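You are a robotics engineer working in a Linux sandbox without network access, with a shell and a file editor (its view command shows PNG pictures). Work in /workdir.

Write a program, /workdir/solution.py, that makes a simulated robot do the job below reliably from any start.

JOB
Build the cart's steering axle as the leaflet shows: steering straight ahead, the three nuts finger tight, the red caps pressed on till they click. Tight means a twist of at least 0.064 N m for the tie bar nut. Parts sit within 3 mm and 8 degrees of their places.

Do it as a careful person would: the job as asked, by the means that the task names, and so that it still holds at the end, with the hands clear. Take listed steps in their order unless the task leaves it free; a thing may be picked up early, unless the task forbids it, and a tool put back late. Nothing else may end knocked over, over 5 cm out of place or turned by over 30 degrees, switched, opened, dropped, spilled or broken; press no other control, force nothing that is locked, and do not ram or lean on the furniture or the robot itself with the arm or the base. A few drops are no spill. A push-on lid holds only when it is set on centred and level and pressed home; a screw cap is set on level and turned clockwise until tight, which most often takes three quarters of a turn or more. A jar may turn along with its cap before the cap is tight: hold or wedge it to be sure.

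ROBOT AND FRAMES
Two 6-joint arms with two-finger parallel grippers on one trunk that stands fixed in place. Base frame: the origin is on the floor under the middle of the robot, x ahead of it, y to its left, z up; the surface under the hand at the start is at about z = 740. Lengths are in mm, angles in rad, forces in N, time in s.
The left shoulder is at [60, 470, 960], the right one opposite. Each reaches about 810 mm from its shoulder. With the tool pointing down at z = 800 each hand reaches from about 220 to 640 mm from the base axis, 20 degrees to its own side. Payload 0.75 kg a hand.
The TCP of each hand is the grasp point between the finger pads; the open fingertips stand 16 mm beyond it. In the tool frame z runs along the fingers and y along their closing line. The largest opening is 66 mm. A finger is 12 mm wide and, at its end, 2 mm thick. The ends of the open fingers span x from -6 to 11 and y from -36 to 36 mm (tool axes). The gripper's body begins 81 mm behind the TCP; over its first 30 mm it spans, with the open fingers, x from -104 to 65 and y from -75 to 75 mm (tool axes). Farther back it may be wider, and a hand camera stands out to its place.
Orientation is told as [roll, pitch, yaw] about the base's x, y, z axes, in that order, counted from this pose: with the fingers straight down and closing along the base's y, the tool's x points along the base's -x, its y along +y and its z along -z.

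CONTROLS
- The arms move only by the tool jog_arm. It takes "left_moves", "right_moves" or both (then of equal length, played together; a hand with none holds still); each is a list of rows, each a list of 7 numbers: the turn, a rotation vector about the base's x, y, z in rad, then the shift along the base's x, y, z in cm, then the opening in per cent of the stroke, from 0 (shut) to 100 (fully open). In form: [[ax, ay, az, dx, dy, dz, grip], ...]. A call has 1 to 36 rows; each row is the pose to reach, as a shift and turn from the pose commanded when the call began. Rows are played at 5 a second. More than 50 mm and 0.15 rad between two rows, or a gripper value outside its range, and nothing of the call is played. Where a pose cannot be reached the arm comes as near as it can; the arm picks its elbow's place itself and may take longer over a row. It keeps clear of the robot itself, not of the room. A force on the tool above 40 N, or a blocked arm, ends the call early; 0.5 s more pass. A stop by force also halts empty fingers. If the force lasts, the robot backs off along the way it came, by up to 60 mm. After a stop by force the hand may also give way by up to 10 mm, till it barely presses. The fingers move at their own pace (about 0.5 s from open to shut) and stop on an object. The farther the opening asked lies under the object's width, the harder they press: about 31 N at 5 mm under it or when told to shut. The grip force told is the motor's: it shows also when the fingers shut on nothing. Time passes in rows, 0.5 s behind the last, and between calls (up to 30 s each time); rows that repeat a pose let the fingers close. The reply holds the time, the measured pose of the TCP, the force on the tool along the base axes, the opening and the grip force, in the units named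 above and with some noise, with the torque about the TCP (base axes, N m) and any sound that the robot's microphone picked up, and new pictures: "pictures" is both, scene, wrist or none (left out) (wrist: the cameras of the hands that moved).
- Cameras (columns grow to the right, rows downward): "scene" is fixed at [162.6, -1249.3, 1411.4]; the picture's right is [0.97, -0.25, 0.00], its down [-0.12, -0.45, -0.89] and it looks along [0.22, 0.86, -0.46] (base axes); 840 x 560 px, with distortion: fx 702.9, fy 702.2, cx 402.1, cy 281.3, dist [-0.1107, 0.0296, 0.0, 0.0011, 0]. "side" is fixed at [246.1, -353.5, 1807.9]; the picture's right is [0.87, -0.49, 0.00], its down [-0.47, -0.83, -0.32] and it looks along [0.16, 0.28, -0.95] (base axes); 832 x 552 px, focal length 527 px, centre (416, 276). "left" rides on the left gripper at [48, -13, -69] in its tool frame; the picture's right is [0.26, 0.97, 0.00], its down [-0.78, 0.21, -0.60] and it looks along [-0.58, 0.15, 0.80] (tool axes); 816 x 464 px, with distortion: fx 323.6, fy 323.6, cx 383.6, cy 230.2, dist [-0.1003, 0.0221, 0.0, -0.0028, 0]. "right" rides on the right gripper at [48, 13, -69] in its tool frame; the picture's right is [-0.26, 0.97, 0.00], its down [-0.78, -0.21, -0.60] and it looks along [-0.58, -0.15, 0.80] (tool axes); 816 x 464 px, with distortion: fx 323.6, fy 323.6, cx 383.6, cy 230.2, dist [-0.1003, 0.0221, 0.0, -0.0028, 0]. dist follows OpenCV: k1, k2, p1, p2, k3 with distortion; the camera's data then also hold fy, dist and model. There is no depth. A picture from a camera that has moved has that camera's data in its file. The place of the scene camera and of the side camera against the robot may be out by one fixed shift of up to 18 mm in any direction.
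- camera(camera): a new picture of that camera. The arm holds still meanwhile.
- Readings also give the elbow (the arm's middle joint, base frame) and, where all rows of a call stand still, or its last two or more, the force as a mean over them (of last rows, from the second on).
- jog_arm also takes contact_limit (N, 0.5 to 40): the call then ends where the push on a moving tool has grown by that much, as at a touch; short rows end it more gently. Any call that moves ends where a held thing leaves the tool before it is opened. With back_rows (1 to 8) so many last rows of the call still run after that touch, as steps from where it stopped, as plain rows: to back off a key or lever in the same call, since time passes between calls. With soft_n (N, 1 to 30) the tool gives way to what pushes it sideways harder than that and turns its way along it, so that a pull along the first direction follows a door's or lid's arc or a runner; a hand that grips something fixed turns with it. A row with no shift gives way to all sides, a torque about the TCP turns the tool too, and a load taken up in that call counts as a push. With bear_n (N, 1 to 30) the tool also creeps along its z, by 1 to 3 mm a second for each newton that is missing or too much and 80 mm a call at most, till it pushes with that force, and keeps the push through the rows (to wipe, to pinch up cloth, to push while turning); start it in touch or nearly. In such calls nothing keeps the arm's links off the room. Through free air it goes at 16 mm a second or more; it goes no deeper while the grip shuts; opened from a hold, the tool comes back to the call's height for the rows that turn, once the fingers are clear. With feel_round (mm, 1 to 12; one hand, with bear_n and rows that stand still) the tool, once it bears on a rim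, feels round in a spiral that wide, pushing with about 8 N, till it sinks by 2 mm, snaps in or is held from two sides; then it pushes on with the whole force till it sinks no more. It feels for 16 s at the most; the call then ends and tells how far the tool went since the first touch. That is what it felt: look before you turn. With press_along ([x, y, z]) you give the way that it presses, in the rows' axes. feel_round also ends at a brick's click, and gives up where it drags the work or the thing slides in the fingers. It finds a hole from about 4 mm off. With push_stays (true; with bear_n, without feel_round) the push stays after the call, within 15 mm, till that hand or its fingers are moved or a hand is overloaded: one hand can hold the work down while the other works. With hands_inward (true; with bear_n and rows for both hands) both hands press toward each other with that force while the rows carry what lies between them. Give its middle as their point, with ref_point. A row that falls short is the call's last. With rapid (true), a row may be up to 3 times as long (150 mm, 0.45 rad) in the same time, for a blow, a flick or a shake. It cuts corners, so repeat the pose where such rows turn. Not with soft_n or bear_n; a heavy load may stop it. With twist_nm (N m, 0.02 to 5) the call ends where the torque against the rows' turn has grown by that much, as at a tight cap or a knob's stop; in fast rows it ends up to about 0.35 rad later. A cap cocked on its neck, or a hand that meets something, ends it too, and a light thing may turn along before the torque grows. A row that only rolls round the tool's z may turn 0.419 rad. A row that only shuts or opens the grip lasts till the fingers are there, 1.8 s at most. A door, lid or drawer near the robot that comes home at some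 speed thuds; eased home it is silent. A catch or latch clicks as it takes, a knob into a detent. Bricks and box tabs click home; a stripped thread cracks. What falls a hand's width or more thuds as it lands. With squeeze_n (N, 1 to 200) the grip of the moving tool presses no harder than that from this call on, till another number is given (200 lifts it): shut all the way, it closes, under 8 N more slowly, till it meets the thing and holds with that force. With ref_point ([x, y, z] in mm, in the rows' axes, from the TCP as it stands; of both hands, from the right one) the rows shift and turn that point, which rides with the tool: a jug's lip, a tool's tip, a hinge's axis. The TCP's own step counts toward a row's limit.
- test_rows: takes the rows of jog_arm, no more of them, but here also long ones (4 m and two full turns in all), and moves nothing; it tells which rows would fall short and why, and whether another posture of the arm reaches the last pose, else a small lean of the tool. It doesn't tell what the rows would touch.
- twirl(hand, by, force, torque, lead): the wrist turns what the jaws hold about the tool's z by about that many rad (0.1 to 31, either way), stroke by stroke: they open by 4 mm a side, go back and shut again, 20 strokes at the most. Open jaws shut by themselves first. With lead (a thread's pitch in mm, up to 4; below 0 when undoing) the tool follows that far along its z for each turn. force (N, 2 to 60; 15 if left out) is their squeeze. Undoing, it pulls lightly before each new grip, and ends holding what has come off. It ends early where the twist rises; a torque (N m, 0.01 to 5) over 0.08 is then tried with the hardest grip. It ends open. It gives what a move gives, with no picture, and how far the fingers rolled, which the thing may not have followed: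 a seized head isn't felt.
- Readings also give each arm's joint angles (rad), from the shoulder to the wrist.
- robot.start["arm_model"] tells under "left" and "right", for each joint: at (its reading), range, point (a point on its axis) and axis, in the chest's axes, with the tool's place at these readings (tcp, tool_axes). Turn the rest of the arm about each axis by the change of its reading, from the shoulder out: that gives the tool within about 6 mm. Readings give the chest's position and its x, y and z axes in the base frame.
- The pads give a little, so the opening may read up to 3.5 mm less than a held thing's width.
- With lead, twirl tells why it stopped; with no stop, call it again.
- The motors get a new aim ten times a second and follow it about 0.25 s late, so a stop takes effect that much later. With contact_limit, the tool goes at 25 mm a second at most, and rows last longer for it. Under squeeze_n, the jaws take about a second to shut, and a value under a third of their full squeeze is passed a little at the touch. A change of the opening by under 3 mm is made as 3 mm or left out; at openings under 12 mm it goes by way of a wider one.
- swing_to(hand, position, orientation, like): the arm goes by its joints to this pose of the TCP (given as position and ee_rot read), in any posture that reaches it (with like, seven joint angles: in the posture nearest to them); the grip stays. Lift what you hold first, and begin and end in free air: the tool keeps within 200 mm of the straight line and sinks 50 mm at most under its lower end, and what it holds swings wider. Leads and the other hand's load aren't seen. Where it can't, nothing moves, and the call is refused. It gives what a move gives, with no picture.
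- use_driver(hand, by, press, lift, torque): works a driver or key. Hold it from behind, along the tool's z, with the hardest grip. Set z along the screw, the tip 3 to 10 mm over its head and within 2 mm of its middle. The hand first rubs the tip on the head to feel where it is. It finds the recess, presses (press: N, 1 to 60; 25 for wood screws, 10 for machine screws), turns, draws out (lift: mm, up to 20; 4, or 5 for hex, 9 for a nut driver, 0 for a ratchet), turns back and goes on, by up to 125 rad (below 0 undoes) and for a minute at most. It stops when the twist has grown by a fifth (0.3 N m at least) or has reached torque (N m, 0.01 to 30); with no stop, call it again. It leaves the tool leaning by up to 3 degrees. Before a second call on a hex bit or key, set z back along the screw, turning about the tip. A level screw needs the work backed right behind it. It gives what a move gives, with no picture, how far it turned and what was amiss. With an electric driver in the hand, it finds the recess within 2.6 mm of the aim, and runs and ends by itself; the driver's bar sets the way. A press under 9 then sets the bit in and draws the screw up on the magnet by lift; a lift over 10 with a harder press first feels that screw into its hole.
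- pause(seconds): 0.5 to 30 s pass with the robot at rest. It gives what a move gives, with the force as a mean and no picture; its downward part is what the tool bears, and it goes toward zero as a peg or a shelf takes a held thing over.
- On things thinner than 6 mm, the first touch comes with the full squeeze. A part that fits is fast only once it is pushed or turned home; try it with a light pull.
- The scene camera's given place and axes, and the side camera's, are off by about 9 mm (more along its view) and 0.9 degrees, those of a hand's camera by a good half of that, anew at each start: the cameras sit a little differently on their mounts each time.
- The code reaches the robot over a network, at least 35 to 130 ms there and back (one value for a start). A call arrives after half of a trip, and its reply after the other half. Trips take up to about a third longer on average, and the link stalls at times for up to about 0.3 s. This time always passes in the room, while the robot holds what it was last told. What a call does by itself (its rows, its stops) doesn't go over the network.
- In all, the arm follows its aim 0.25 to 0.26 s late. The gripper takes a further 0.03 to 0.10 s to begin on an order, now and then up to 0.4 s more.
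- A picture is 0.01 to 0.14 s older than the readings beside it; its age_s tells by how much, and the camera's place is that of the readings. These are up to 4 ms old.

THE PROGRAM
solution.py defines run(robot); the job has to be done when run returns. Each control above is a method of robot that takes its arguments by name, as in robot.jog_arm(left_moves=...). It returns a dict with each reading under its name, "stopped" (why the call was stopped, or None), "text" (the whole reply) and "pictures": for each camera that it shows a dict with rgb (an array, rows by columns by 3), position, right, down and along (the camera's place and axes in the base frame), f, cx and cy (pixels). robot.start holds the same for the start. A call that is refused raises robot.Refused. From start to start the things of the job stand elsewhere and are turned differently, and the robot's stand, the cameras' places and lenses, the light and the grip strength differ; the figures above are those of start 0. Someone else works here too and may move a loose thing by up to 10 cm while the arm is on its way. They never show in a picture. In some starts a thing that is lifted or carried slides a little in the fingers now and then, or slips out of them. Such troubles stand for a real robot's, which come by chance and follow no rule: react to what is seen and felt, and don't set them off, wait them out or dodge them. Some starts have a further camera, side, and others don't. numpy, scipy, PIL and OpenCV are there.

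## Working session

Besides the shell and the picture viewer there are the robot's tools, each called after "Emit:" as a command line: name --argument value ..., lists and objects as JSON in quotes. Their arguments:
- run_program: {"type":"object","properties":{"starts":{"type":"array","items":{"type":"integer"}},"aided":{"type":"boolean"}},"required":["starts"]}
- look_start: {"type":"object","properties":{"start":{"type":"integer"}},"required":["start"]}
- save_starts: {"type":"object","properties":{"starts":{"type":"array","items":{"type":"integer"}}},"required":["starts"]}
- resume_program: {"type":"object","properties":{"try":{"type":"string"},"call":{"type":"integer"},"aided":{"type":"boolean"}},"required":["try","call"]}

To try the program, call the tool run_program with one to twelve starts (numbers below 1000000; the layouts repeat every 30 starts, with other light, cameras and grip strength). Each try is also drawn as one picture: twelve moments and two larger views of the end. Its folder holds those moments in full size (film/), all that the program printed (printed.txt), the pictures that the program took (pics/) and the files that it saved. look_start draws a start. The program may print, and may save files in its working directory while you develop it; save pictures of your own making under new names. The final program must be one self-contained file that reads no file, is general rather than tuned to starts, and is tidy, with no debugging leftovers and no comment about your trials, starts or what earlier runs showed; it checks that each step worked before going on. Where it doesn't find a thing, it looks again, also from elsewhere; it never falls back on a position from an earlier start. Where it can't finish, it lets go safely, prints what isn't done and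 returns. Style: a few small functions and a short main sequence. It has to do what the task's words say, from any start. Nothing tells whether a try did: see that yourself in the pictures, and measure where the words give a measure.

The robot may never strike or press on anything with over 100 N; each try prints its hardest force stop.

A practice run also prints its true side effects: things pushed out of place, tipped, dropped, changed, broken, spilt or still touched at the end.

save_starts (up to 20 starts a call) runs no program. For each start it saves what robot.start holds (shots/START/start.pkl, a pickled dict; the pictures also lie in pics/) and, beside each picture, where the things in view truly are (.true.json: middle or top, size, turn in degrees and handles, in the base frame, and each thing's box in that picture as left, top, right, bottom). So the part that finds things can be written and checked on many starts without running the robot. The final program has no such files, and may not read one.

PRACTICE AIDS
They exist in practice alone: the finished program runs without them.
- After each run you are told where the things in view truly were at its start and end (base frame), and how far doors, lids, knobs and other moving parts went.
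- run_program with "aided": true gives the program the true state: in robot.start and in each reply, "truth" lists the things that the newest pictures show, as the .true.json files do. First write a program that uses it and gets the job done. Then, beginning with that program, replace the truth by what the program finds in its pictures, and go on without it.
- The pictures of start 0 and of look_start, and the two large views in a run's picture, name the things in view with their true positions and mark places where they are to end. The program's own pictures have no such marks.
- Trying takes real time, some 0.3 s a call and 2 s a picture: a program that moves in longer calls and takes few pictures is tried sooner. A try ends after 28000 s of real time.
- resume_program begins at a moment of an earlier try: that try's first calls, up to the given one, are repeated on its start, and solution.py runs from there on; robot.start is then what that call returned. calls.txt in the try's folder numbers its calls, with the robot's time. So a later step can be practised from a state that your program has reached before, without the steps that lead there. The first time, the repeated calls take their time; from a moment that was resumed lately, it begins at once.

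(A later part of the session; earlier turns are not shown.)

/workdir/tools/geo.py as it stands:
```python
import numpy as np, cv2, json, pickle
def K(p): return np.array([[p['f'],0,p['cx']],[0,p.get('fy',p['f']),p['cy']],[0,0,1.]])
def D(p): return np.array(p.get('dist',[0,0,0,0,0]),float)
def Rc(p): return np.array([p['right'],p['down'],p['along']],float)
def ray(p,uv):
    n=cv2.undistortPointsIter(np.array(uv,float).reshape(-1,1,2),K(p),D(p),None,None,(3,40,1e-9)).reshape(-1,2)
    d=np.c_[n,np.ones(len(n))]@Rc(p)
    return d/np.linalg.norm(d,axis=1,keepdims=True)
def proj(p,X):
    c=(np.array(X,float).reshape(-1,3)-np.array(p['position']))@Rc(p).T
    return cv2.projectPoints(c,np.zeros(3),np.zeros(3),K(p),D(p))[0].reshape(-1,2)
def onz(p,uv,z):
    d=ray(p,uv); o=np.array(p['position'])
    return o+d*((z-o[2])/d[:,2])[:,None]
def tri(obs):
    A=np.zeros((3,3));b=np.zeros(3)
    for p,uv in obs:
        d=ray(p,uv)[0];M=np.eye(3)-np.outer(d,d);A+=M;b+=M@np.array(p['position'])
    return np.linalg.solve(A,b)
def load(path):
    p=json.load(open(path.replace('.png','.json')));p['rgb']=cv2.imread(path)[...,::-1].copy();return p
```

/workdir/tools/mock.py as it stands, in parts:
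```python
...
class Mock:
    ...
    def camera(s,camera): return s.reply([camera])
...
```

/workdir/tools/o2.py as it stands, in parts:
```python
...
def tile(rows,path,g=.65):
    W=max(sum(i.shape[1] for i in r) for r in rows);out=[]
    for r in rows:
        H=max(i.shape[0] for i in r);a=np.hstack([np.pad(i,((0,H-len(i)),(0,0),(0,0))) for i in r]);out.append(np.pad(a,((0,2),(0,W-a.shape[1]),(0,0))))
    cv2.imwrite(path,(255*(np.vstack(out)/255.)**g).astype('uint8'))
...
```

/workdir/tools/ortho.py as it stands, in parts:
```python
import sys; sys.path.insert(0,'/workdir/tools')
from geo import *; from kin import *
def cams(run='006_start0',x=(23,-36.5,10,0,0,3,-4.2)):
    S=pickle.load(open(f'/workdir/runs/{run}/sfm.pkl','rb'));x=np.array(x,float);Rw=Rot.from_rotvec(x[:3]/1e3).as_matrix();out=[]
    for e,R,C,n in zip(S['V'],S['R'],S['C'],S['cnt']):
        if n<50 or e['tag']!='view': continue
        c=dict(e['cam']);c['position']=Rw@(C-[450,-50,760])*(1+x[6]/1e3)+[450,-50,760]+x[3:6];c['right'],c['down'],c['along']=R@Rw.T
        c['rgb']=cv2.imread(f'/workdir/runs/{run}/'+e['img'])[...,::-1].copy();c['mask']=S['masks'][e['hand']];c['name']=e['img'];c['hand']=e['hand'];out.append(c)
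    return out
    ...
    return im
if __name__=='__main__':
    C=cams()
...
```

View /workdir/v/a.png

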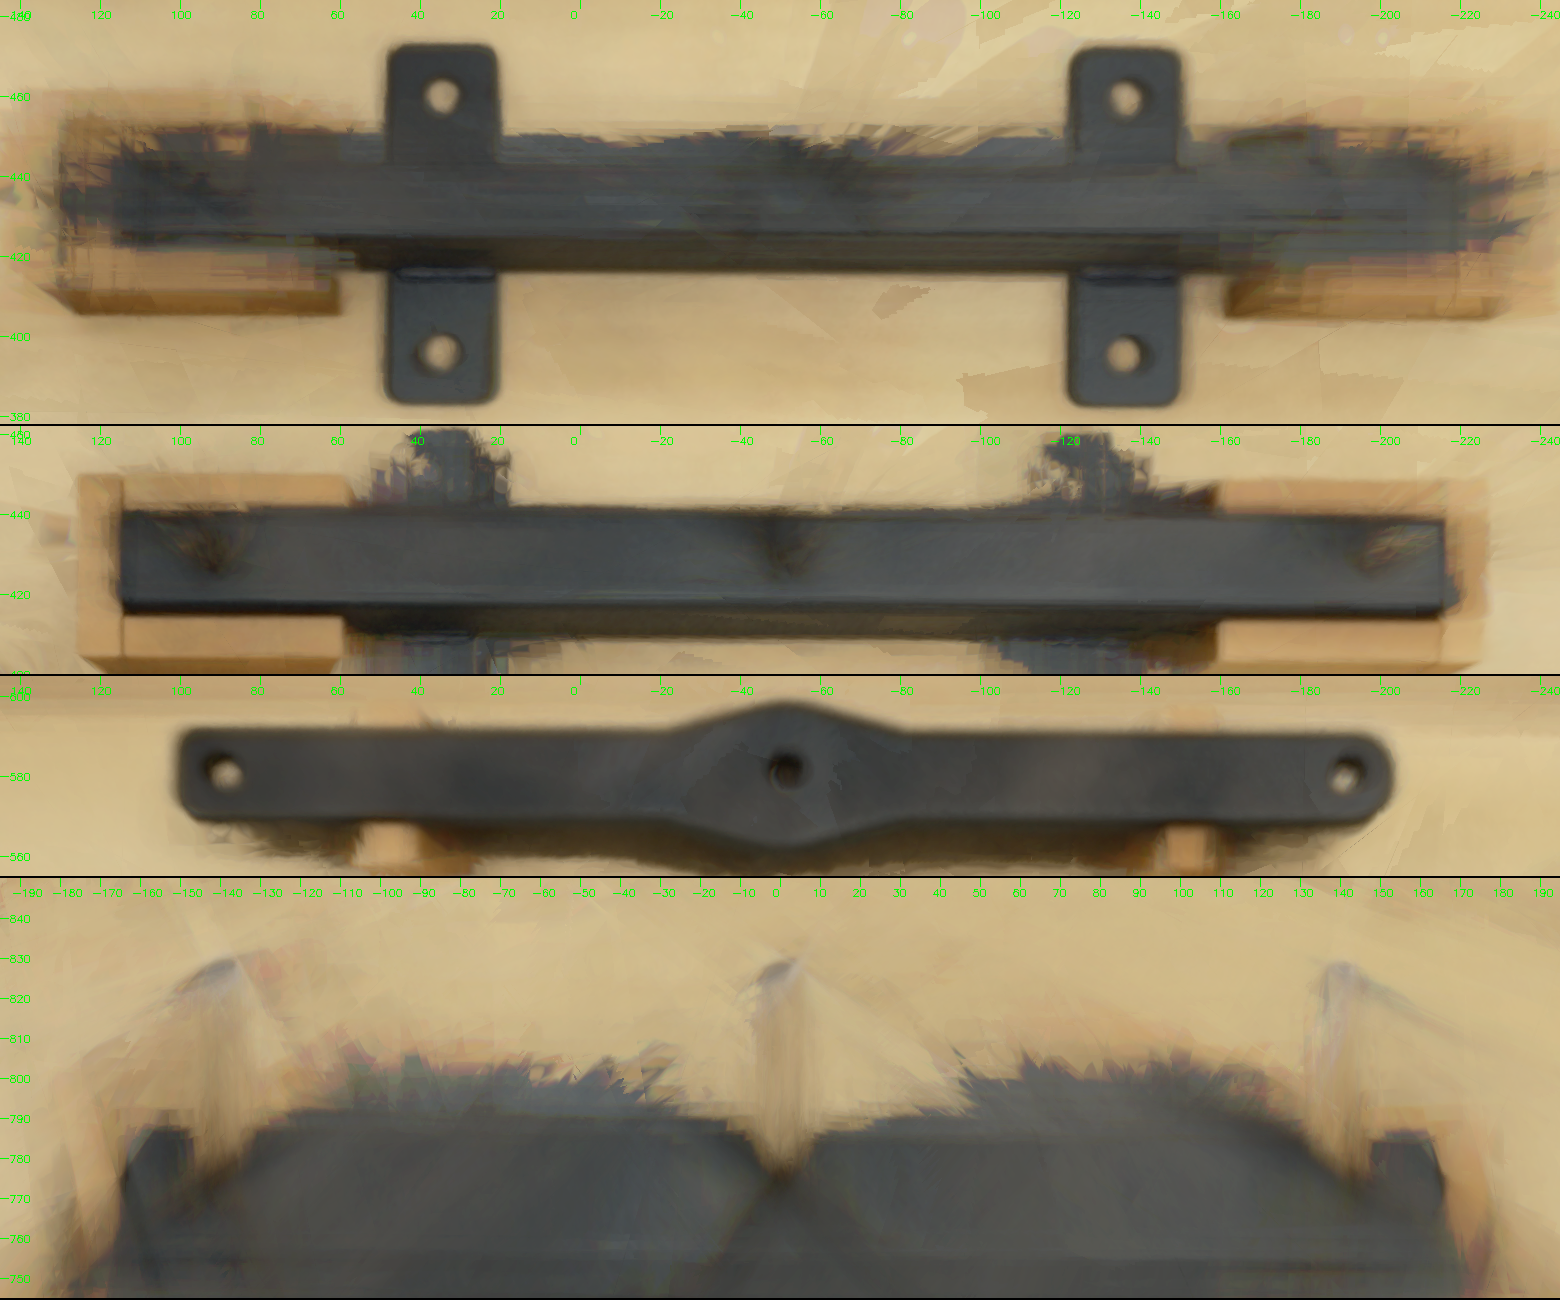

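```bash
cd /workdir; mkdir -p src; cat > src/a_geometry.py <<'EOF'
"""Builds the cart's steering axle as its leaflet shows, with two arms and their hand cameras.

All places are in the jig's frame: the origin lies on the board under the middle kingpin, x points
away from the robot, y to its left and z up. Lengths are in mm and angles in rad.
"""
import copy
import itertools

import cv2
import numpy as np
from scipy import ndimage
from scipy.spatial import ConvexHull
from scipy.spatial.transform import Rotation

X, Y, Z = np.eye(3)
DOWN = np.diag([-1.0, 1.0, -1.0])
norm = np.linalg.norm


# ---------------------------------------------------------------- poses and solids

def unit(v):
    return v / np.maximum(norm(v, axis=-1, keepdims=True), 1e-12)


def turn(vector):
    return cv2.Rodrigues(np.asarray(vector, float))[0]


def turn_of(rotation):
    return Rotation.from_matrix(rotation[:3, :3]).as_rotvec()


def pose(place=(0, 0, 0), rotation=np.eye(3)):
    T = np.eye(4)
    T[:3, :3], T[:3, 3] = rotation, place
    return T


def nudge(six):
    """The pose made of a shift and a rotation vector."""
    return pose(six[:3], turn(six[3:]))


def inverse(T):
    return pose(-T[:3, :3].T @ T[:3, 3], T[:3, :3].T)


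def carry(T, points):
    return np.asarray(points, float) @ T[:3, :3].T + T[:3, 3]


def shifted(T, by):
    return pose(T[:3, 3] + by, T[:3, :3])


def wrap(angle):
    return (angle + np.pi) % (2 * np.pi) - np.pi


def yaw_of(T):
    return np.arctan2(T[1, 0] - T[0, 1], T[0, 0] + T[1, 1])


def angle_between(a, b):
    return np.arccos(np.clip(unit(a) @ unit(b), -1, 1))


def righting(axis):
    """The smallest rotation that takes this axis to the vertical."""
    return turn(unit(np.cross(axis, Z) + 1e-9 * X) * angle_between(axis, Z))


class Solid:
    """A convex solid of one colour, with sample points along its edges."""

    def __init__(self, colour, corners, step=2.5):
        hull = ConvexHull(corners)
        self.colour, self.corners = colour, hull.points[hull.vertices]
        self.planes = np.unique(hull.equations.round(5), axis=0)
        self.middle = (self.corners.min(0) + self.corners.max(0)) / 2
        self.radius = norm(self.corners - self.middle, axis=1).max()
        rows = []
        for face, corner in itertools.product(range(len(hull.simplices)), range(3)):
            other = hull.neighbors[face, corner]
            first, second = hull.equations[face, :3], hull.equations[other, :3]
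            if other > face and first @ second < 0.9999:
                a, b = hull.points[np.delete(hull.simplices[face], corner)]
                count = max(1, round(norm(b - a) / step))
                rows += [[a + (b - a) * (i + 0.5) / count, unit(b - a), first, second] for i in range(count)]
        self.samples = np.array(rows).transpose(1, 0, 2)

    def outline(self, eye):
        """Points and tangents of the silhouette as seen from the eye."""
        points, tangents, first, second = self.samples
        a, b = ((eye - points) * first).sum(1), ((eye - points) * second).sum(1)
        edge = a * b < 0
        sign = np.sign((np.cross(points - eye, tangents) * (first + second)).sum(1))
        return points[edge], (tangents * sign[:, None])[edge]

    def depth(self, eye, rays):
        """How far each ray goes till it meets the solid."""
        far = np.full(len(rays), np.inf)
        to = self.middle - eye
        along = rays @ to
        near = np.flatnonzero((to @ to - along ** 2 < self.radius ** 2) & (along > -self.radius))
        if len(near):
            slope = rays[near] @ self.planes[:, :3].T + 1e-12
            t = -(self.planes[:, :3] @ eye + self.planes[:, 3]) / slope
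            enter, leave = np.where(slope < 0, t, 0).max(1), np.where(slope > 0, t, np.inf).min(1)
            far[near] = np.where(enter < leave, enter, np.inf)
        return far


def circle(x, y, radius, sides=32):
    angles = np.arange(sides) * 2 * np.pi / sides
    return np.c_[x + radius * np.cos(angles), y + radius * np.sin(angles)]


def rounded(x0, x1, y0, y1, radius):
    return np.vstack([circle(x, y, radius, 16) for x in (x0 + radius, x1 - radius) for y in (y0 + radius, y1 - radius)])


def plate(colour, z0, z1, *outlines, step=2.5):
    points = np.vstack(outlines)
    return Solid(colour, np.vstack([np.c_[points, np.full(len(points), z)] for z in (z0, z1)]), step)


def box(colour, x0, x1, y0, y1, z0, z1, step=2.5):
    return plate(colour, z0, z1, list(itertools.product((x0, x1), (y0, y1))), step=step)


def lathe(colour, profile, x=0, y=0, place=np.eye(4), sides=32):
    """A turned solid from its (radius, height) profile."""
    rings = [np.c_[circle(x, y, radius, sides), np.full(sides, z)] for radius, z in profile]
    return Solid(colour, carry(place, np.vstack(rings)), 1.5)


def cast(eye, rays, scene):
    """For each ray the distance to the first solid of the scene, and that solid's colour."""
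    far, colour = np.full(len(rays), np.inf), np.full(len(rays), '', 'U8')
    for solids, T in scene:
        own_eye, own_rays = (eye - T[:3, 3]) @ T[:3, :3], rays @ T[:3, :3]
        for solid in solids:
            depth = solid.depth(own_eye, own_rays)
            colour[depth < far] = solid.colour
            far = np.minimum(far, depth)
    return far, colour

EOF
cat > src/c_view.py <<'EOF'

# ---------------------------------------------------------------- pictures

class View:
    """A hand camera's picture, with the camera's pose and the fingers that stand in it."""

    def __init__(self, picture, camera, fingers):
        self.rgb, self.camera, self.fingers = picture['rgb'], camera, fingers
        self.focal = np.array([picture['f'], picture.get('fy', picture['f'])])
        self.centre = np.array([picture['cx'], picture['cy']])
        self.dist = np.array(picture.get('dist', np.zeros(5)), float)
        self.signals = {}

    @property
    def eye(self):
        return self.camera[:3, 3]

    def flat(self, points, camera=None):
        """Undistorted picture coordinates of points."""
        seen = carry(inverse(self.camera if camera is None else camera), points)
        return seen[..., :2] / np.maximum(seen[..., 2:], 1.0)

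    def distort(self, flat):
        k1, k2, p1, p2, k3 = self.dist
        x, y = flat[..., 0], flat[..., 1]
        r = np.minimum(x * x + y * y, 3.5)
        gain = 1 + r * (k1 + r * (k2 + r * k3))
        bent = np.stack([x * gain + 2 * p1 * x * y + p2 * (r + 2 * x * x),
                         y * gain + 2 * p2 * x * y + p1 * (r + 2 * y * y)], -1)
        return bent * self.focal + self.centre

    def pixels(self, points):
        return self.distort(self.flat(points))

    def inside(self, pixels, margin=2):
        return ((pixels >= margin) & (pixels <= np.array(self.rgb.shape[1::-1]) - 1 - margin)).all(-1)

    def rays(self, flat):
        return unit(np.c_[flat, np.ones(len(flat))] @ self.camera[:3, :3].T)

    def signal(self, colour):
        """An image that is high where the picture has this colour and low on wood."""
        if colour not in self.signals:
            r, g, b = cv2.GaussianBlur(self.rgb.astype('f4'), (0, 0), 0.7).transpose(2, 0, 1)
            self.signals[colour] = SIGNALS[colour](r, g, b).astype('f4')
        return self.signals[colour]

    def edges(self, solids, T, scene, reach):
        """Looks for a body's silhouette within so many pixels of where it is expected.

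        Gives the visible silhouette points in the body's frame, their normals and the edges' places
        in undistorted coordinates, and whether an edge was found.
        """
        eye = carry(inverse(T), self.eye)
        outlines = [solid.outline(eye) for solid in solids]
        own, tangents = (np.vstack([outline[i] for outline in outlines]) for i in (0, 1))
        colours = np.repeat([solid.colour for solid in solids], [len(outline[0]) for outline in outlines])
        points, pixel = carry(T, own), 1 / self.focal[0]
        flat = self.flat(points)
        along = unit(self.flat(carry(T, own + 0.1 * tangents)) - flat)
        normals = np.c_[-along[:, 1], along[:, 0]]
        keep = self.inside(self.distort(flat), 4) & np.isin(colours, list(SIGNALS)) & (norm(flat, axis=1) < 1.8)
        own, points, flat, along, normals, colours = (a[keep] for a in (own, points, flat, along, normals, colours))
        probes = np.vstack([flat + normals * pixel * d for d in (-0.3, 1.0, 3.0)])
        far, met = (a.reshape(3, -1) for a in cast(self.eye, self.rays(probes), scene + self.fingers))
        distance = norm(points - self.eye, axis=1)
        keep = (far[0] > distance - 4) & (met[0] == colours) & (far[1:] > distance - 12).all(0)
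        keep &= np.array([a in CONTRASTS[c] and b in CONTRASTS[c] for c, a, b in zip(colours, *met[1:])], bool)
        own, flat, along, normals, colours = (a[keep] for a in (own, flat, along, normals, colours))
        steps = np.arange(-reach - 1.5, reach + 1.6, 0.5)
        offset, found = np.zeros(len(own)), np.zeros(len(own), bool)
        for colour in set(colours):
            rows = np.flatnonzero(colours == colour)
            line = flat[rows, None] + normals[rows, None] * steps[:, None] * pixel
            profile = np.mean([self.sample(self.signal(colour), self.distort(line + along[rows, None] * d * pixel))
                               for d in (-1, 0, 1)], 0)
            offset[rows], found[rows] = steepest_fall(profile, steps, reach)
        return own, normals, flat + normals * offset[:, None] * pixel, found

    @staticmethod
    def sample(image, pixels):
        u, v = pixels.astype('f4').transpose(2, 0, 1)
        return cv2.remap(image, u, v, cv2.INTER_LINEAR, borderMode=cv2.BORDER_REPLICATE)

    def misses(self, edges, T, camera=None):
        """How many pixels the found edges lie from the body's outline at this pose."""
        own, normals, places, found = edges
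        return ((self.flat(carry(T, own), camera) - places) * normals).sum(1)[found] * self.focal[0]


def steepest_fall(profiles, steps, reach):
    """Where each profile falls most steeply, with a liking for the middle, and whether that is an edge."""
    fall, at = profiles[:, :-4] - profiles[:, 4:], steps[2:-2]
    rows = np.arange(len(fall))
    peaks = (fall[:, 1:-1] >= fall[:, :-2]) & (fall[:, 1:-1] > fall[:, 2:])
    best = 1 + (fall[:, 1:-1] * peaks / (1 + (at[1:-1] / reach) ** 2)).argmax(1)
    a, b, c = (fall[rows, best + i] for i in (-1, 0, 1))
    fine = np.clip(0.5 * (a - c) / np.minimum(a - 2 * b + c, -1e-6), -1, 1)
    return at[best] + 0.5 * fine, peaks[rows, best - 1] & (b > 1)


def solve(misses, start, mean, spread, scale, rounds=3):
    """Robust least squares on pixel misses, with a Gaussian prior. Gives the values and their covariance."""
    values, steps = np.array(start, float), np.diag(np.minimum(spread, 1.0) * 0.01)
    base = misses(values)
    slope = np.array([(misses(values + step) - base) / step.sum() for step in steps]).reshape(len(values), -1).T
    for _ in range(rounds):
        miss = base + slope @ (values - start)
        weight = 1 / (1 + (miss / scale) ** 2) ** 2 / max(scale, 1.0) ** 2 / 2
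        covariance = np.linalg.inv(slope.T @ (slope * weight[:, None]) + np.diag(spread ** -2.0))
        values = values - covariance @ (slope.T @ (weight * miss) + (values - mean) / spread ** 2)
    return values, covariance

EOF
cat > tools/jigfit.py <<'EOF'
import sys,os; sys.path.insert(0,'/workdir/tools')
import ortho, pickle
exec(open('/workdir/src/a_geometry.py').read()); exec(open('/workdir/src/c_view.py').read())
SIGNALS={'black':lambda r,g,b:-r/12,'board':lambda r,g,b:g/4,'block':lambda r,g,b:-g/8,'steel':lambda r,g,b:(b+10)/(r+10)*25,'top':lambda r,g,b:(b+10)/(r+10)*25}
CONTRASTS={'black':{'board','table','block'},'board':{'table'},'block':{'board'},'steel':{'board','block','black','table'}}
np.set_printoptions(precision=2,suppress=True,linewidth=200)
P=dict(bw=12.5,bh=25,br=2.,bl=165,ty=85,tw=14,tl=44.5,th=3,tz=0,tr=4,kw=10,kh=18,kl=110,kg=.5,x0=-138,x1=184,y0=-420,y1=420,pr=6,ph=75,pc=1.2,bx=152,by=0,bz=14,bt=4,tw2=11,tb=17,hx=-100,hy=-125,hr=10,hh=20)
def model(p):
    class o: pass
    o.__dict__; globals().update({'_'+k:v for k,v in p.items()})
    S=[box('table',-230,500,-700,600,-40,-12,50),box('board',_x0,_x1,_y0,_y1,-12,0,10)]
    sec=rounded(-_bw,_bw,0,_bh,_br);S.append(Solid('black',np.vstack([np.c_[sec[:,0],np.full(len(sec),y),sec[:,1]] for y in(-_bl,_bl)])))
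    for s in(-1,1):
        S.append(plate('black',_tz,_th,rounded(-_tl,_tl,s*_ty-_tw,s*_ty+_tw,_tr)))
        e=_bl+_kg;a=_bw+_kg
        S.append(box('block',-a-_kw,a+_kw,s*e,s*(e+_kw),0,_kh))
        for t in(-1,1): S.append(box('block',t*a,t*(a+_kw),s*_kl,s*e,0,_kh))
    for y in(-140,0,140):
        S.append(lathe('pin',[(_pr,_bh),(_pr,_ph-4)],0,y));S.append(lathe('steel',[(_pr,_ph-4),(_pr,_ph-_pc),(_pr-_pc,_ph)],0,y))
    S.append(plate('black',_bz,_bz+_bt,circle(_bx,_by-140,_tw2),circle(_bx,_by+140,_tw2)))
    S.append(plate('black',_bz,_bz+_bt,circle(_bx,_by,_tb),circle(_bx,_by+25,_tw2),circle(_bx,_by-25,_tw2)))
    S.append(lathe('block',[(_hr,0),(_hr,_hh)],_hx,_hy))
    return S
def draw(v,E,T=np.eye(4),s=2):
    im=cv2.resize(v.rgb[...,::-1],None,fx=s,fy=s,interpolation=cv2.INTER_CUBIC)
    own,n,pl,f=E
    for a,b,k in zip(v.pixels(carry(T,own)),v.distort(pl),f):
        cv2.circle(im,tuple(((a+.5)*s-.5).round().astype(int)),1,(0,255,0) if k else (255,0,255),-1)
        if k: cv2.line(im,tuple(((a+.5)*s-.5).round().astype(int)),tuple(((b+.5)*s-.5).round().astype(int)),(0,0,255))
    return im
if __name__=='__main__':
    C=ortho.cams(x=(23,-36.5,22,4.5,6,2.3,-6.5));V=[]
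    for c in C:
        v=View(c,pose(c['position']-[429,-51,752],Rotation.from_matrix(np.array([c['right'],c['down'],c['along']]).T).as_matrix()),[]);v.mask=c['mask'];V.append(v)
    def ed(v,S,reach):
        E=v.edges(S,np.eye(4),[(S,np.eye(4))],reach);u=v.pixels(E[0]).round().astype(int);k=v.mask[u[:,1],u[:,0]]>0;v.signals={}
        return tuple(a[k] for a in E)
    free=[k for k in P if k not in('bz','tz','kg','br','tr','pc','bt','tb','bl')]
    W=np.zeros(7)
    for it,reach in enumerate([8,5,3,3,2.5,2.5,2.5]):
        S=model(P);Es=[ed(v,S,reach) for v in V];allP=np.vstack([E[0][E[3]] for E in Es])
        # derivative of each sample by each parameter: move of the nearest sample in the changed model
        from scipy.spatial import cKDTree
        base=np.vstack([s.samples[0] for s in S]);sid=np.repeat(np.arange(len(S)),[len(s.samples[0]) for s in S]);idx=cKDTree(base).query(allP)[1];dP=[]
        for k in free:
            S2=model({**P,k:P[k]+.01});b2=np.vstack([s.samples[0] for s in S2]);d=np.zeros_like(base)
            for i,s in enumerate(S2): d[sid==i]=s.samples[0][cKDTree(s.samples[0]).query(base[sid==i])[1]]-base[sid==i]
            d[norm(d,axis=1)>.03]=0;dP.append(d[idx]/.01)
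        dP=np.array(dP)
        def mis(x):
            Pts=allP+np.tensordot(x[7:],dP,1);Pts=Pts*(1+x[6]/1e3)@turn(x[3:6]/1e3).T+x[:3];o=0;out=[]
            for v,E in zip(V,Es):
                n=E[3].sum();out.append(((v.flat(Pts[o:o+n])-E[2][E[3]])*E[1][E[3]]).sum(1)*323);o+=n
            return np.concatenate(out)
        n=7+len(free);x,cov=solve(mis,np.zeros(n),np.zeros(n),np.full(n,5.),max(reach/3,.7),6)
        for k,d in zip(free,x[7:]): P[k]+=d
        Ti=inverse(nudge(np.r_[x[:3],x[3:6]/1e3]))
        for v in V: v.camera=Ti@v.camera;v.camera[:3,3]/=1+x[6]/1e3
        print(it,x[:7],len(allP),'med',np.median(abs(mis(x))).round(3))
    print({k:round(float(v),2) for k,v in P.items()})
    for c,v in zip(C,V): c['position']=v.eye;c['right'],c['down'],c['along']=v.camera[:3,:3].T
    pickle.dump(C,open('/workdir/v/cams006.pkl','wb'))
    S=model(P);cv2.imwrite('/workdir/v/a.png',np.vstack([draw(V[i],ed(V[i],S,3)) for i in(0,47)]))
EOF
time python3 tools/jigfit.py; grep start v/sfm1.log | cut -c1-60
```

```text
0 [-1.72  0.37  1.85 -0.13  1.34 -4.15  2.02] 44559 med 1.254
1 [-0.07  0.01  0.11 -0.14  0.11 -0.14  1.83] 43197 med 0.339
2 [-0.02  0.02 -0.03  0.    0.29 -0.07  2.01] 41229 med 0.283
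3 [-0.    0.    0.    0.02  0.15 -0.    0.52] 41069 med 0.246
4 [-0.    0.   -0.01 -0.    0.09 -0.03  0.49] 40489 med 0.235
5 [-0.   -0.    0.    0.    0.01 -0.    0.05] 40458 med 0.23
6 [ 0.   -0.   -0.    0.   -0.01  0.    0.02] 40473 med 0.23
{'bw': 12.19, 'bh': 24.02, 'br': 2.0, 'bl': 165.0, 'ty': 84.39, 'tw': 13.69, 'tl': 44.32, 'th': 2.13, 'tz': 0.0, 'tr': 4.0, 'kw': 9.96, 'kh': 17.22, 'kl': 109.52, 'kg': 0.5, 'x0': -133.07, 'x1': 182.7, 'y0': -415.1, 'y1': 415.67, 'pr': 4.69, 'ph': 74.29, 'pc': 1.2, 'bx': 151.42, 'by': 0.16, 'bz': 14.0, 'bt': 4.0, 'tw2': 10.48, 'tb': 17.0, 'hx': -94.15, 'hy': -123.96, 'hr': 12.59, 'hh': 18.04}
007_start13 1964 15422 median px 0.3 per view [133 178  92  
real	0m38.422s
user	0m38.642s
sys	0m0.587s
```

View /workdir/v/a.png

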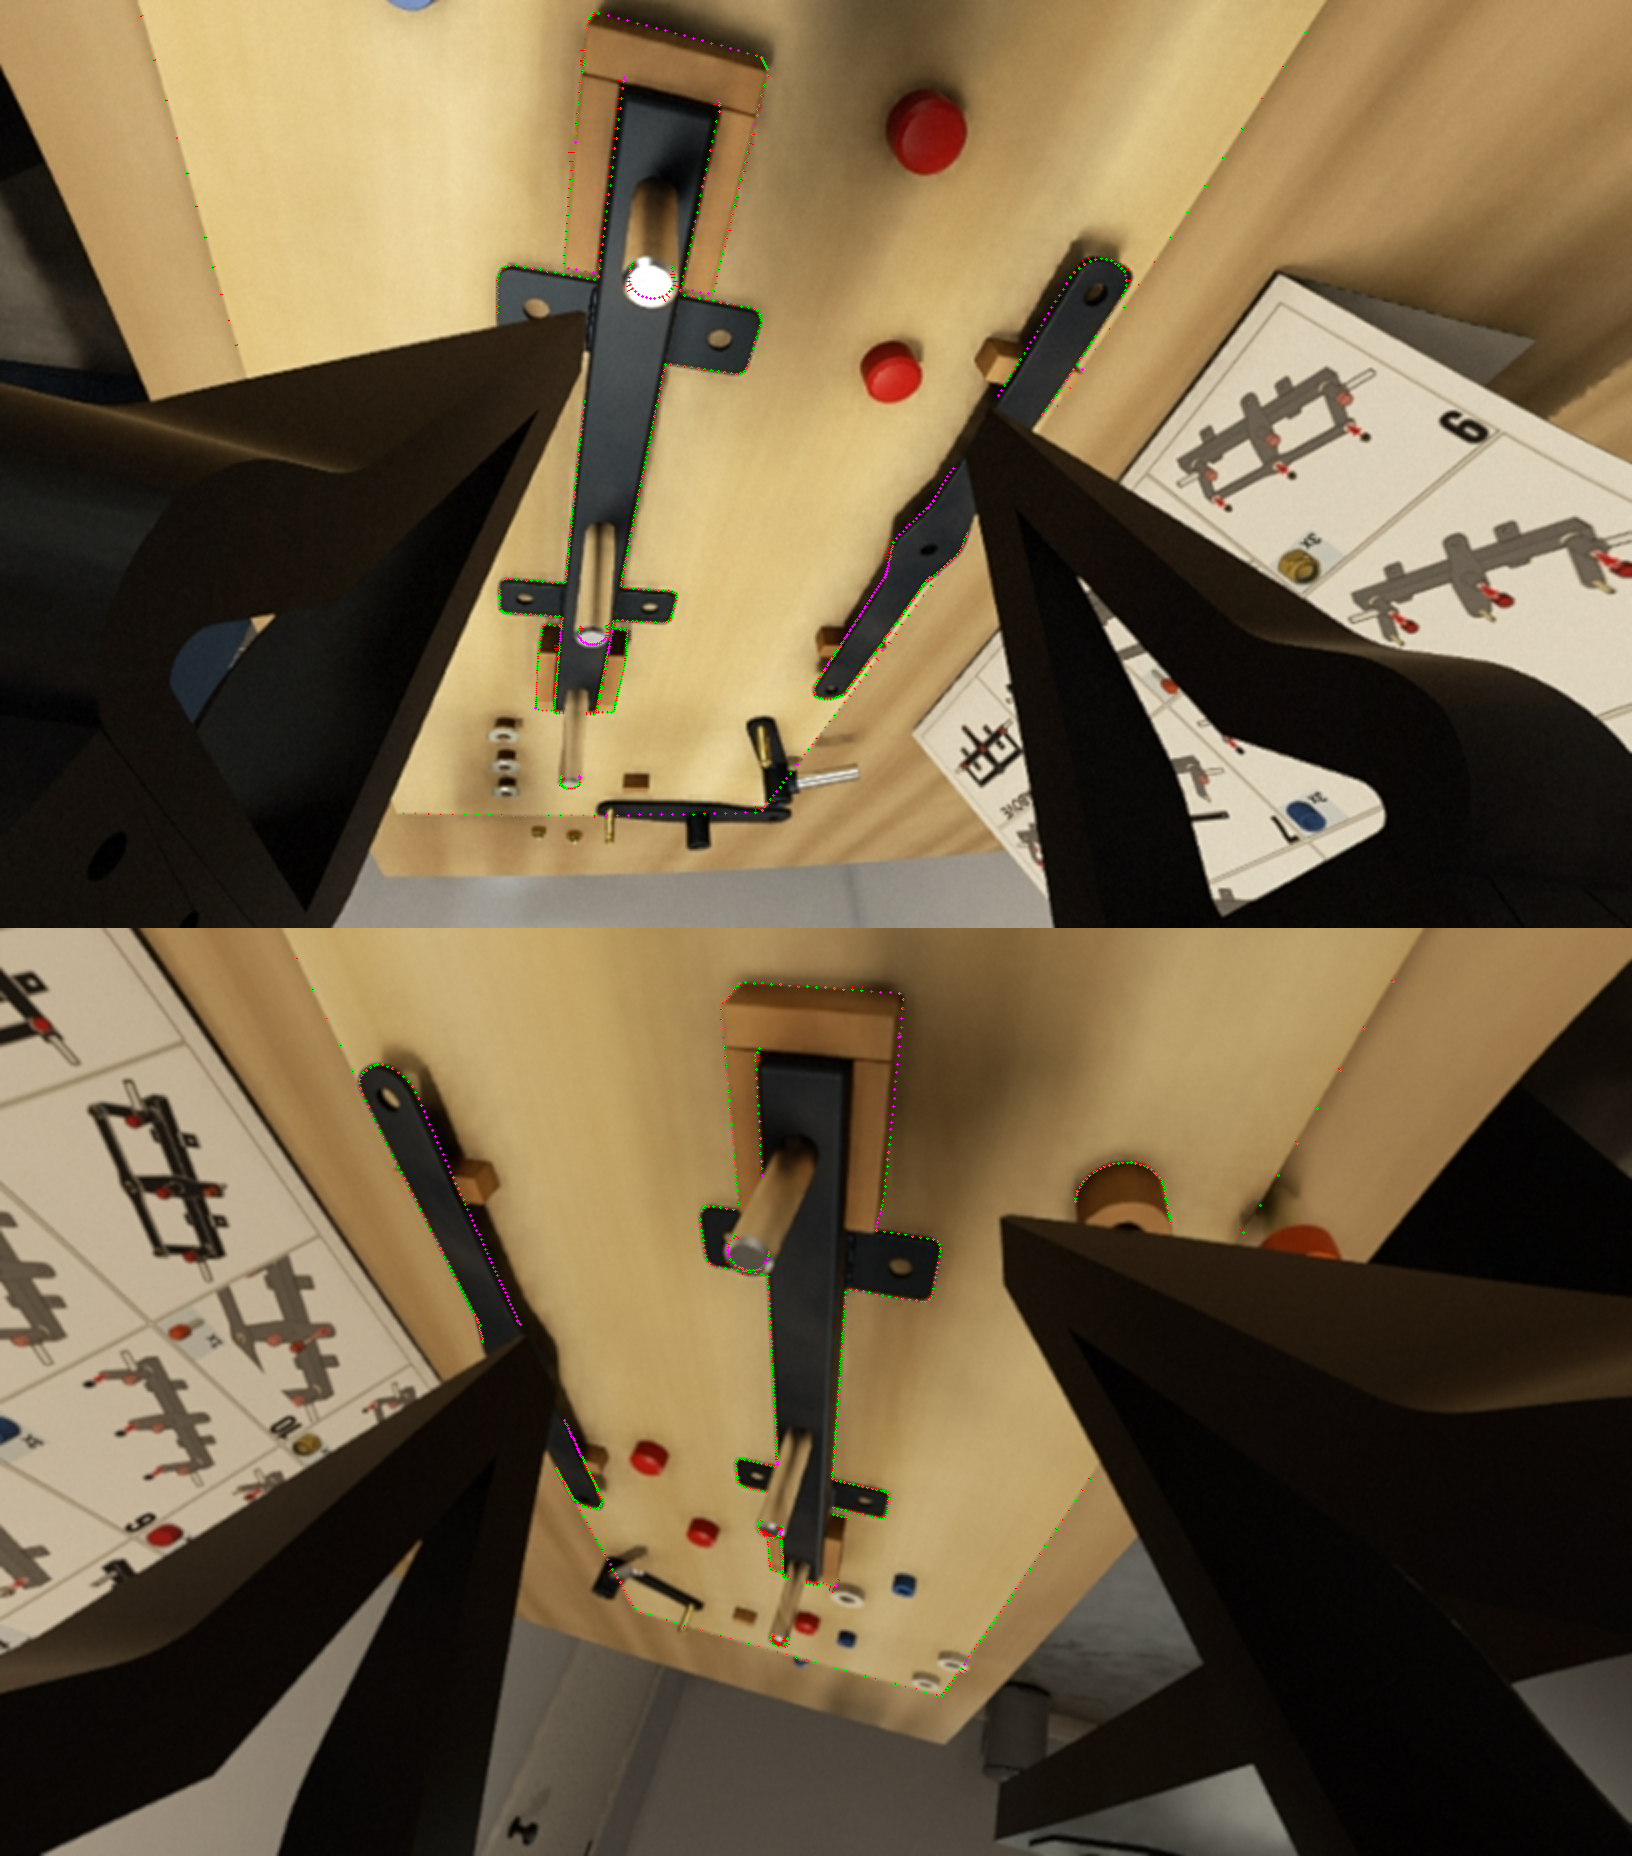

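```bash
cd /workdir; python3 - <<'EOF'
s=open('tools/jigfit.py').read()
s=s.replace("np.full(n,5.),max","np.where(np.arange(n)==6,1e-3,5.),max").replace("2.3,-6.5","4.3,-4.2").replace("[429,-51,752]","[427,-51,755.5]")
s=s.replace("'black':lambda r,g,b:-r/12","'black':lambda r,g,b:-(r/200)**GAM*200/12").replace("np.set_printoptions","GAM=float(sys.argv[1]);np.set_printoptions")
s=s.replace("x0=-138,x1=184,y0=-420,y1=420,pr=6,ph=75,pc=1.2","x0=-134,x1=184,y0=-419,y1=419,pr=4.8,ph=75,pc=.1").replace("hx=-100,hy=-125,hr=10,hh=20","hx=-95,hy=-125,hr=12.5,hh=18").replace("(_pr,_ph-4)","(_pr,_ph-.3)").replace("S.append(lathe('pin',[(_pr,_bh),(_pr,_ph-.3)],0,y))","S.append(lathe('pin',[(6,_bh),(6,_ph-1.5),(4.6,_ph-.3)],0,y))").replace("'steel':{'board',","'steel':{'pin','board',")
open('tools/jigfit.py','w').write(s)
EOF
python3 tools/jigfit.py 2.2 | tail -2;python3 tools/jigfit.py 1 | tail -2;  grep start v/sfm1.log | cut -c1-60; python3 tools/fitkin.py 007_start13 | grep -A1 -E "offsets|\+grav rms"
```

```text
6 [-0.  0. -0. -0.  0. -0.  0.] 40962 med 0.248
{'bw': 12.74, 'bh': 24.27, 'br': 2.0, 'bl': 165.0, 'ty': 85.15, 'tw': 14.19, 'tl': 45.04, 'th': 2.36, 'tz': 0.0, 'tr': 4.0, 'kw': 9.64, 'kh': 17.41, 'kl': 110.56, 'kg': 0.5, 'x0': -134.47, 'x1': 183.83, 'y0': -418.71, 'y1': 419.58, 'pr': 5.28, 'ph': 73.67, 'pc': 0.1, 'bx': 152.63, 'by': 1.42, 'bz': 14.0, 'bt': 4.0, 'tw2': 11.16, 'tb': 17.0, 'hx': -95.05, 'hy': -125.11, 'hr': 12.68, 'hh': 21.23}
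6 [-0.  0.  0.  0.  0.  0.  0.] 42268 med 0.253
{'bw': 12.35, 'bh': 24.04, 'br': 2.0, 'bl': 165.0, 'ty': 85.17, 'tw': 13.85, 'tl': 44.72, 'th': 1.99, 'tz': 0.0, 'tr': 4.0, 'kw': 10.07, 'kh': 17.27, 'kl': 110.55, 'kg': 0.5, 'x0': -134.34, 'x1': 184.03, 'y0': -418.6, 'y1': 419.52, 'pr': 5.27, 'ph': 73.5, 'pc': 0.1, 'bx': 152.67, 'by': 1.4, 'bz': 14.0, 'bt': 4.0, 'tw2': 10.59, 'tb': 17.0, 'hx': -95.06, 'hy': -125.11, 'hr': 12.72, 'hh': 20.93}
007_start13 1964 15422 median px 0.3 per view [133 178  92  
007_start22 1856 13667 median px 0.28 per view [135 103  39 
left offsets rms [0.3 0.3 0.4 0.5 0.6 0.6 0.6 1.4 3.  0.7 2.4 1.3] 
   x [ 12.8 -16.1   7.2   1.1   4.9  -1.3  -2.1] [ 4.3  1.3 -1.6 -5.6  3.9 -9.6] [ 10.   -2.    4.2  -8.3 -12.4  -7.5]
left +grav rms [0.3 0.3 0.4 0.5 0.6 0.6 0.6 1.4 2.9 0.7 2.4 1.2] 
   x [ 13.3 -15.7   8.3   1.4   5.4  -1.4  -1.8] [ 4.3  1.3 -1.6 -5.6  3.6 -8.2] [  9.   -3.4   6.7  -8.3 -11.5  -6.    0.   -0.1   0.6   0.   -0.1]
--
right offsets rms [0.2 0.3 0.5 0.6 1.  0.7 0.9 1.2 1.8 1.4 2.2 1.9] 
   x [ 13.4 -13.1   2.6   8.7   1.6   1.1  -3.4] [ -3.4  -0.1   3.2  -7.8  -0.2 -23.9] [ -7.6  -5.2  11.3  -7.  -28.3 -15.6]
right +grav rms [0.2 0.3 0.5 0.7 1.  0.7 0.9 1.1 1.7 1.5 2.1 1.9] 
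   x [ 13.1 -12.9   4.3   7.8   2.    0.9  -3.6] [ -3.4  -0.1   3.3  -7.8  -0.7 -24.1] [ -6.   -5.9   7.8  -7.1 -28.  -15.3   0.    0.1   1.    0.   -2.4]
```

```bash
cd /workdir
python3 -c "
import cv2,numpy as np,pickle,sys
sys.path.insert(0,'tools')
from o2 import tile
d=pickle.load(open('runs/007_start34/log.pkl','rb'))
v=[e for e in d['log'] if e['tag']=='grip']
print([(e['g'],e[e['hand']+'_opening'],e[e['hand']+'_gripper_force'],e['img']) for e in v])
ims=[cv2.imread('runs/007_start34/'+v[i]['img']) for i in (5,1,4,11,7,10)]
tile([[ims[0],ims[3]],[ims[1],ims[4]],[ims[2],ims[5]]],'v/a.png',.45)"
```

```text
[(70, 46.1, 0.1, 'im085.png'), (45, 30.1, 0.0, 'im086.png'), (25, 17.0, 0.1, 'im087.png'), (10, 6.1, 0.0, 'im088.png'), (0, 0.0, 19.5, 'im089.png'), (100, 65.9, 0.1, 'im090.png'), (70, 46.1, 0.0, 'im177.png'), (45, 30.1, 0.1, 'im178.png'), (25, 17.0, 0.1, 'im179.png'), (10, 6.1, 0.1, 'im180.png'), (0, 0.0, 19.9, 'im181.png'), (100, 65.9, 0.0, 'im182.png')]
```

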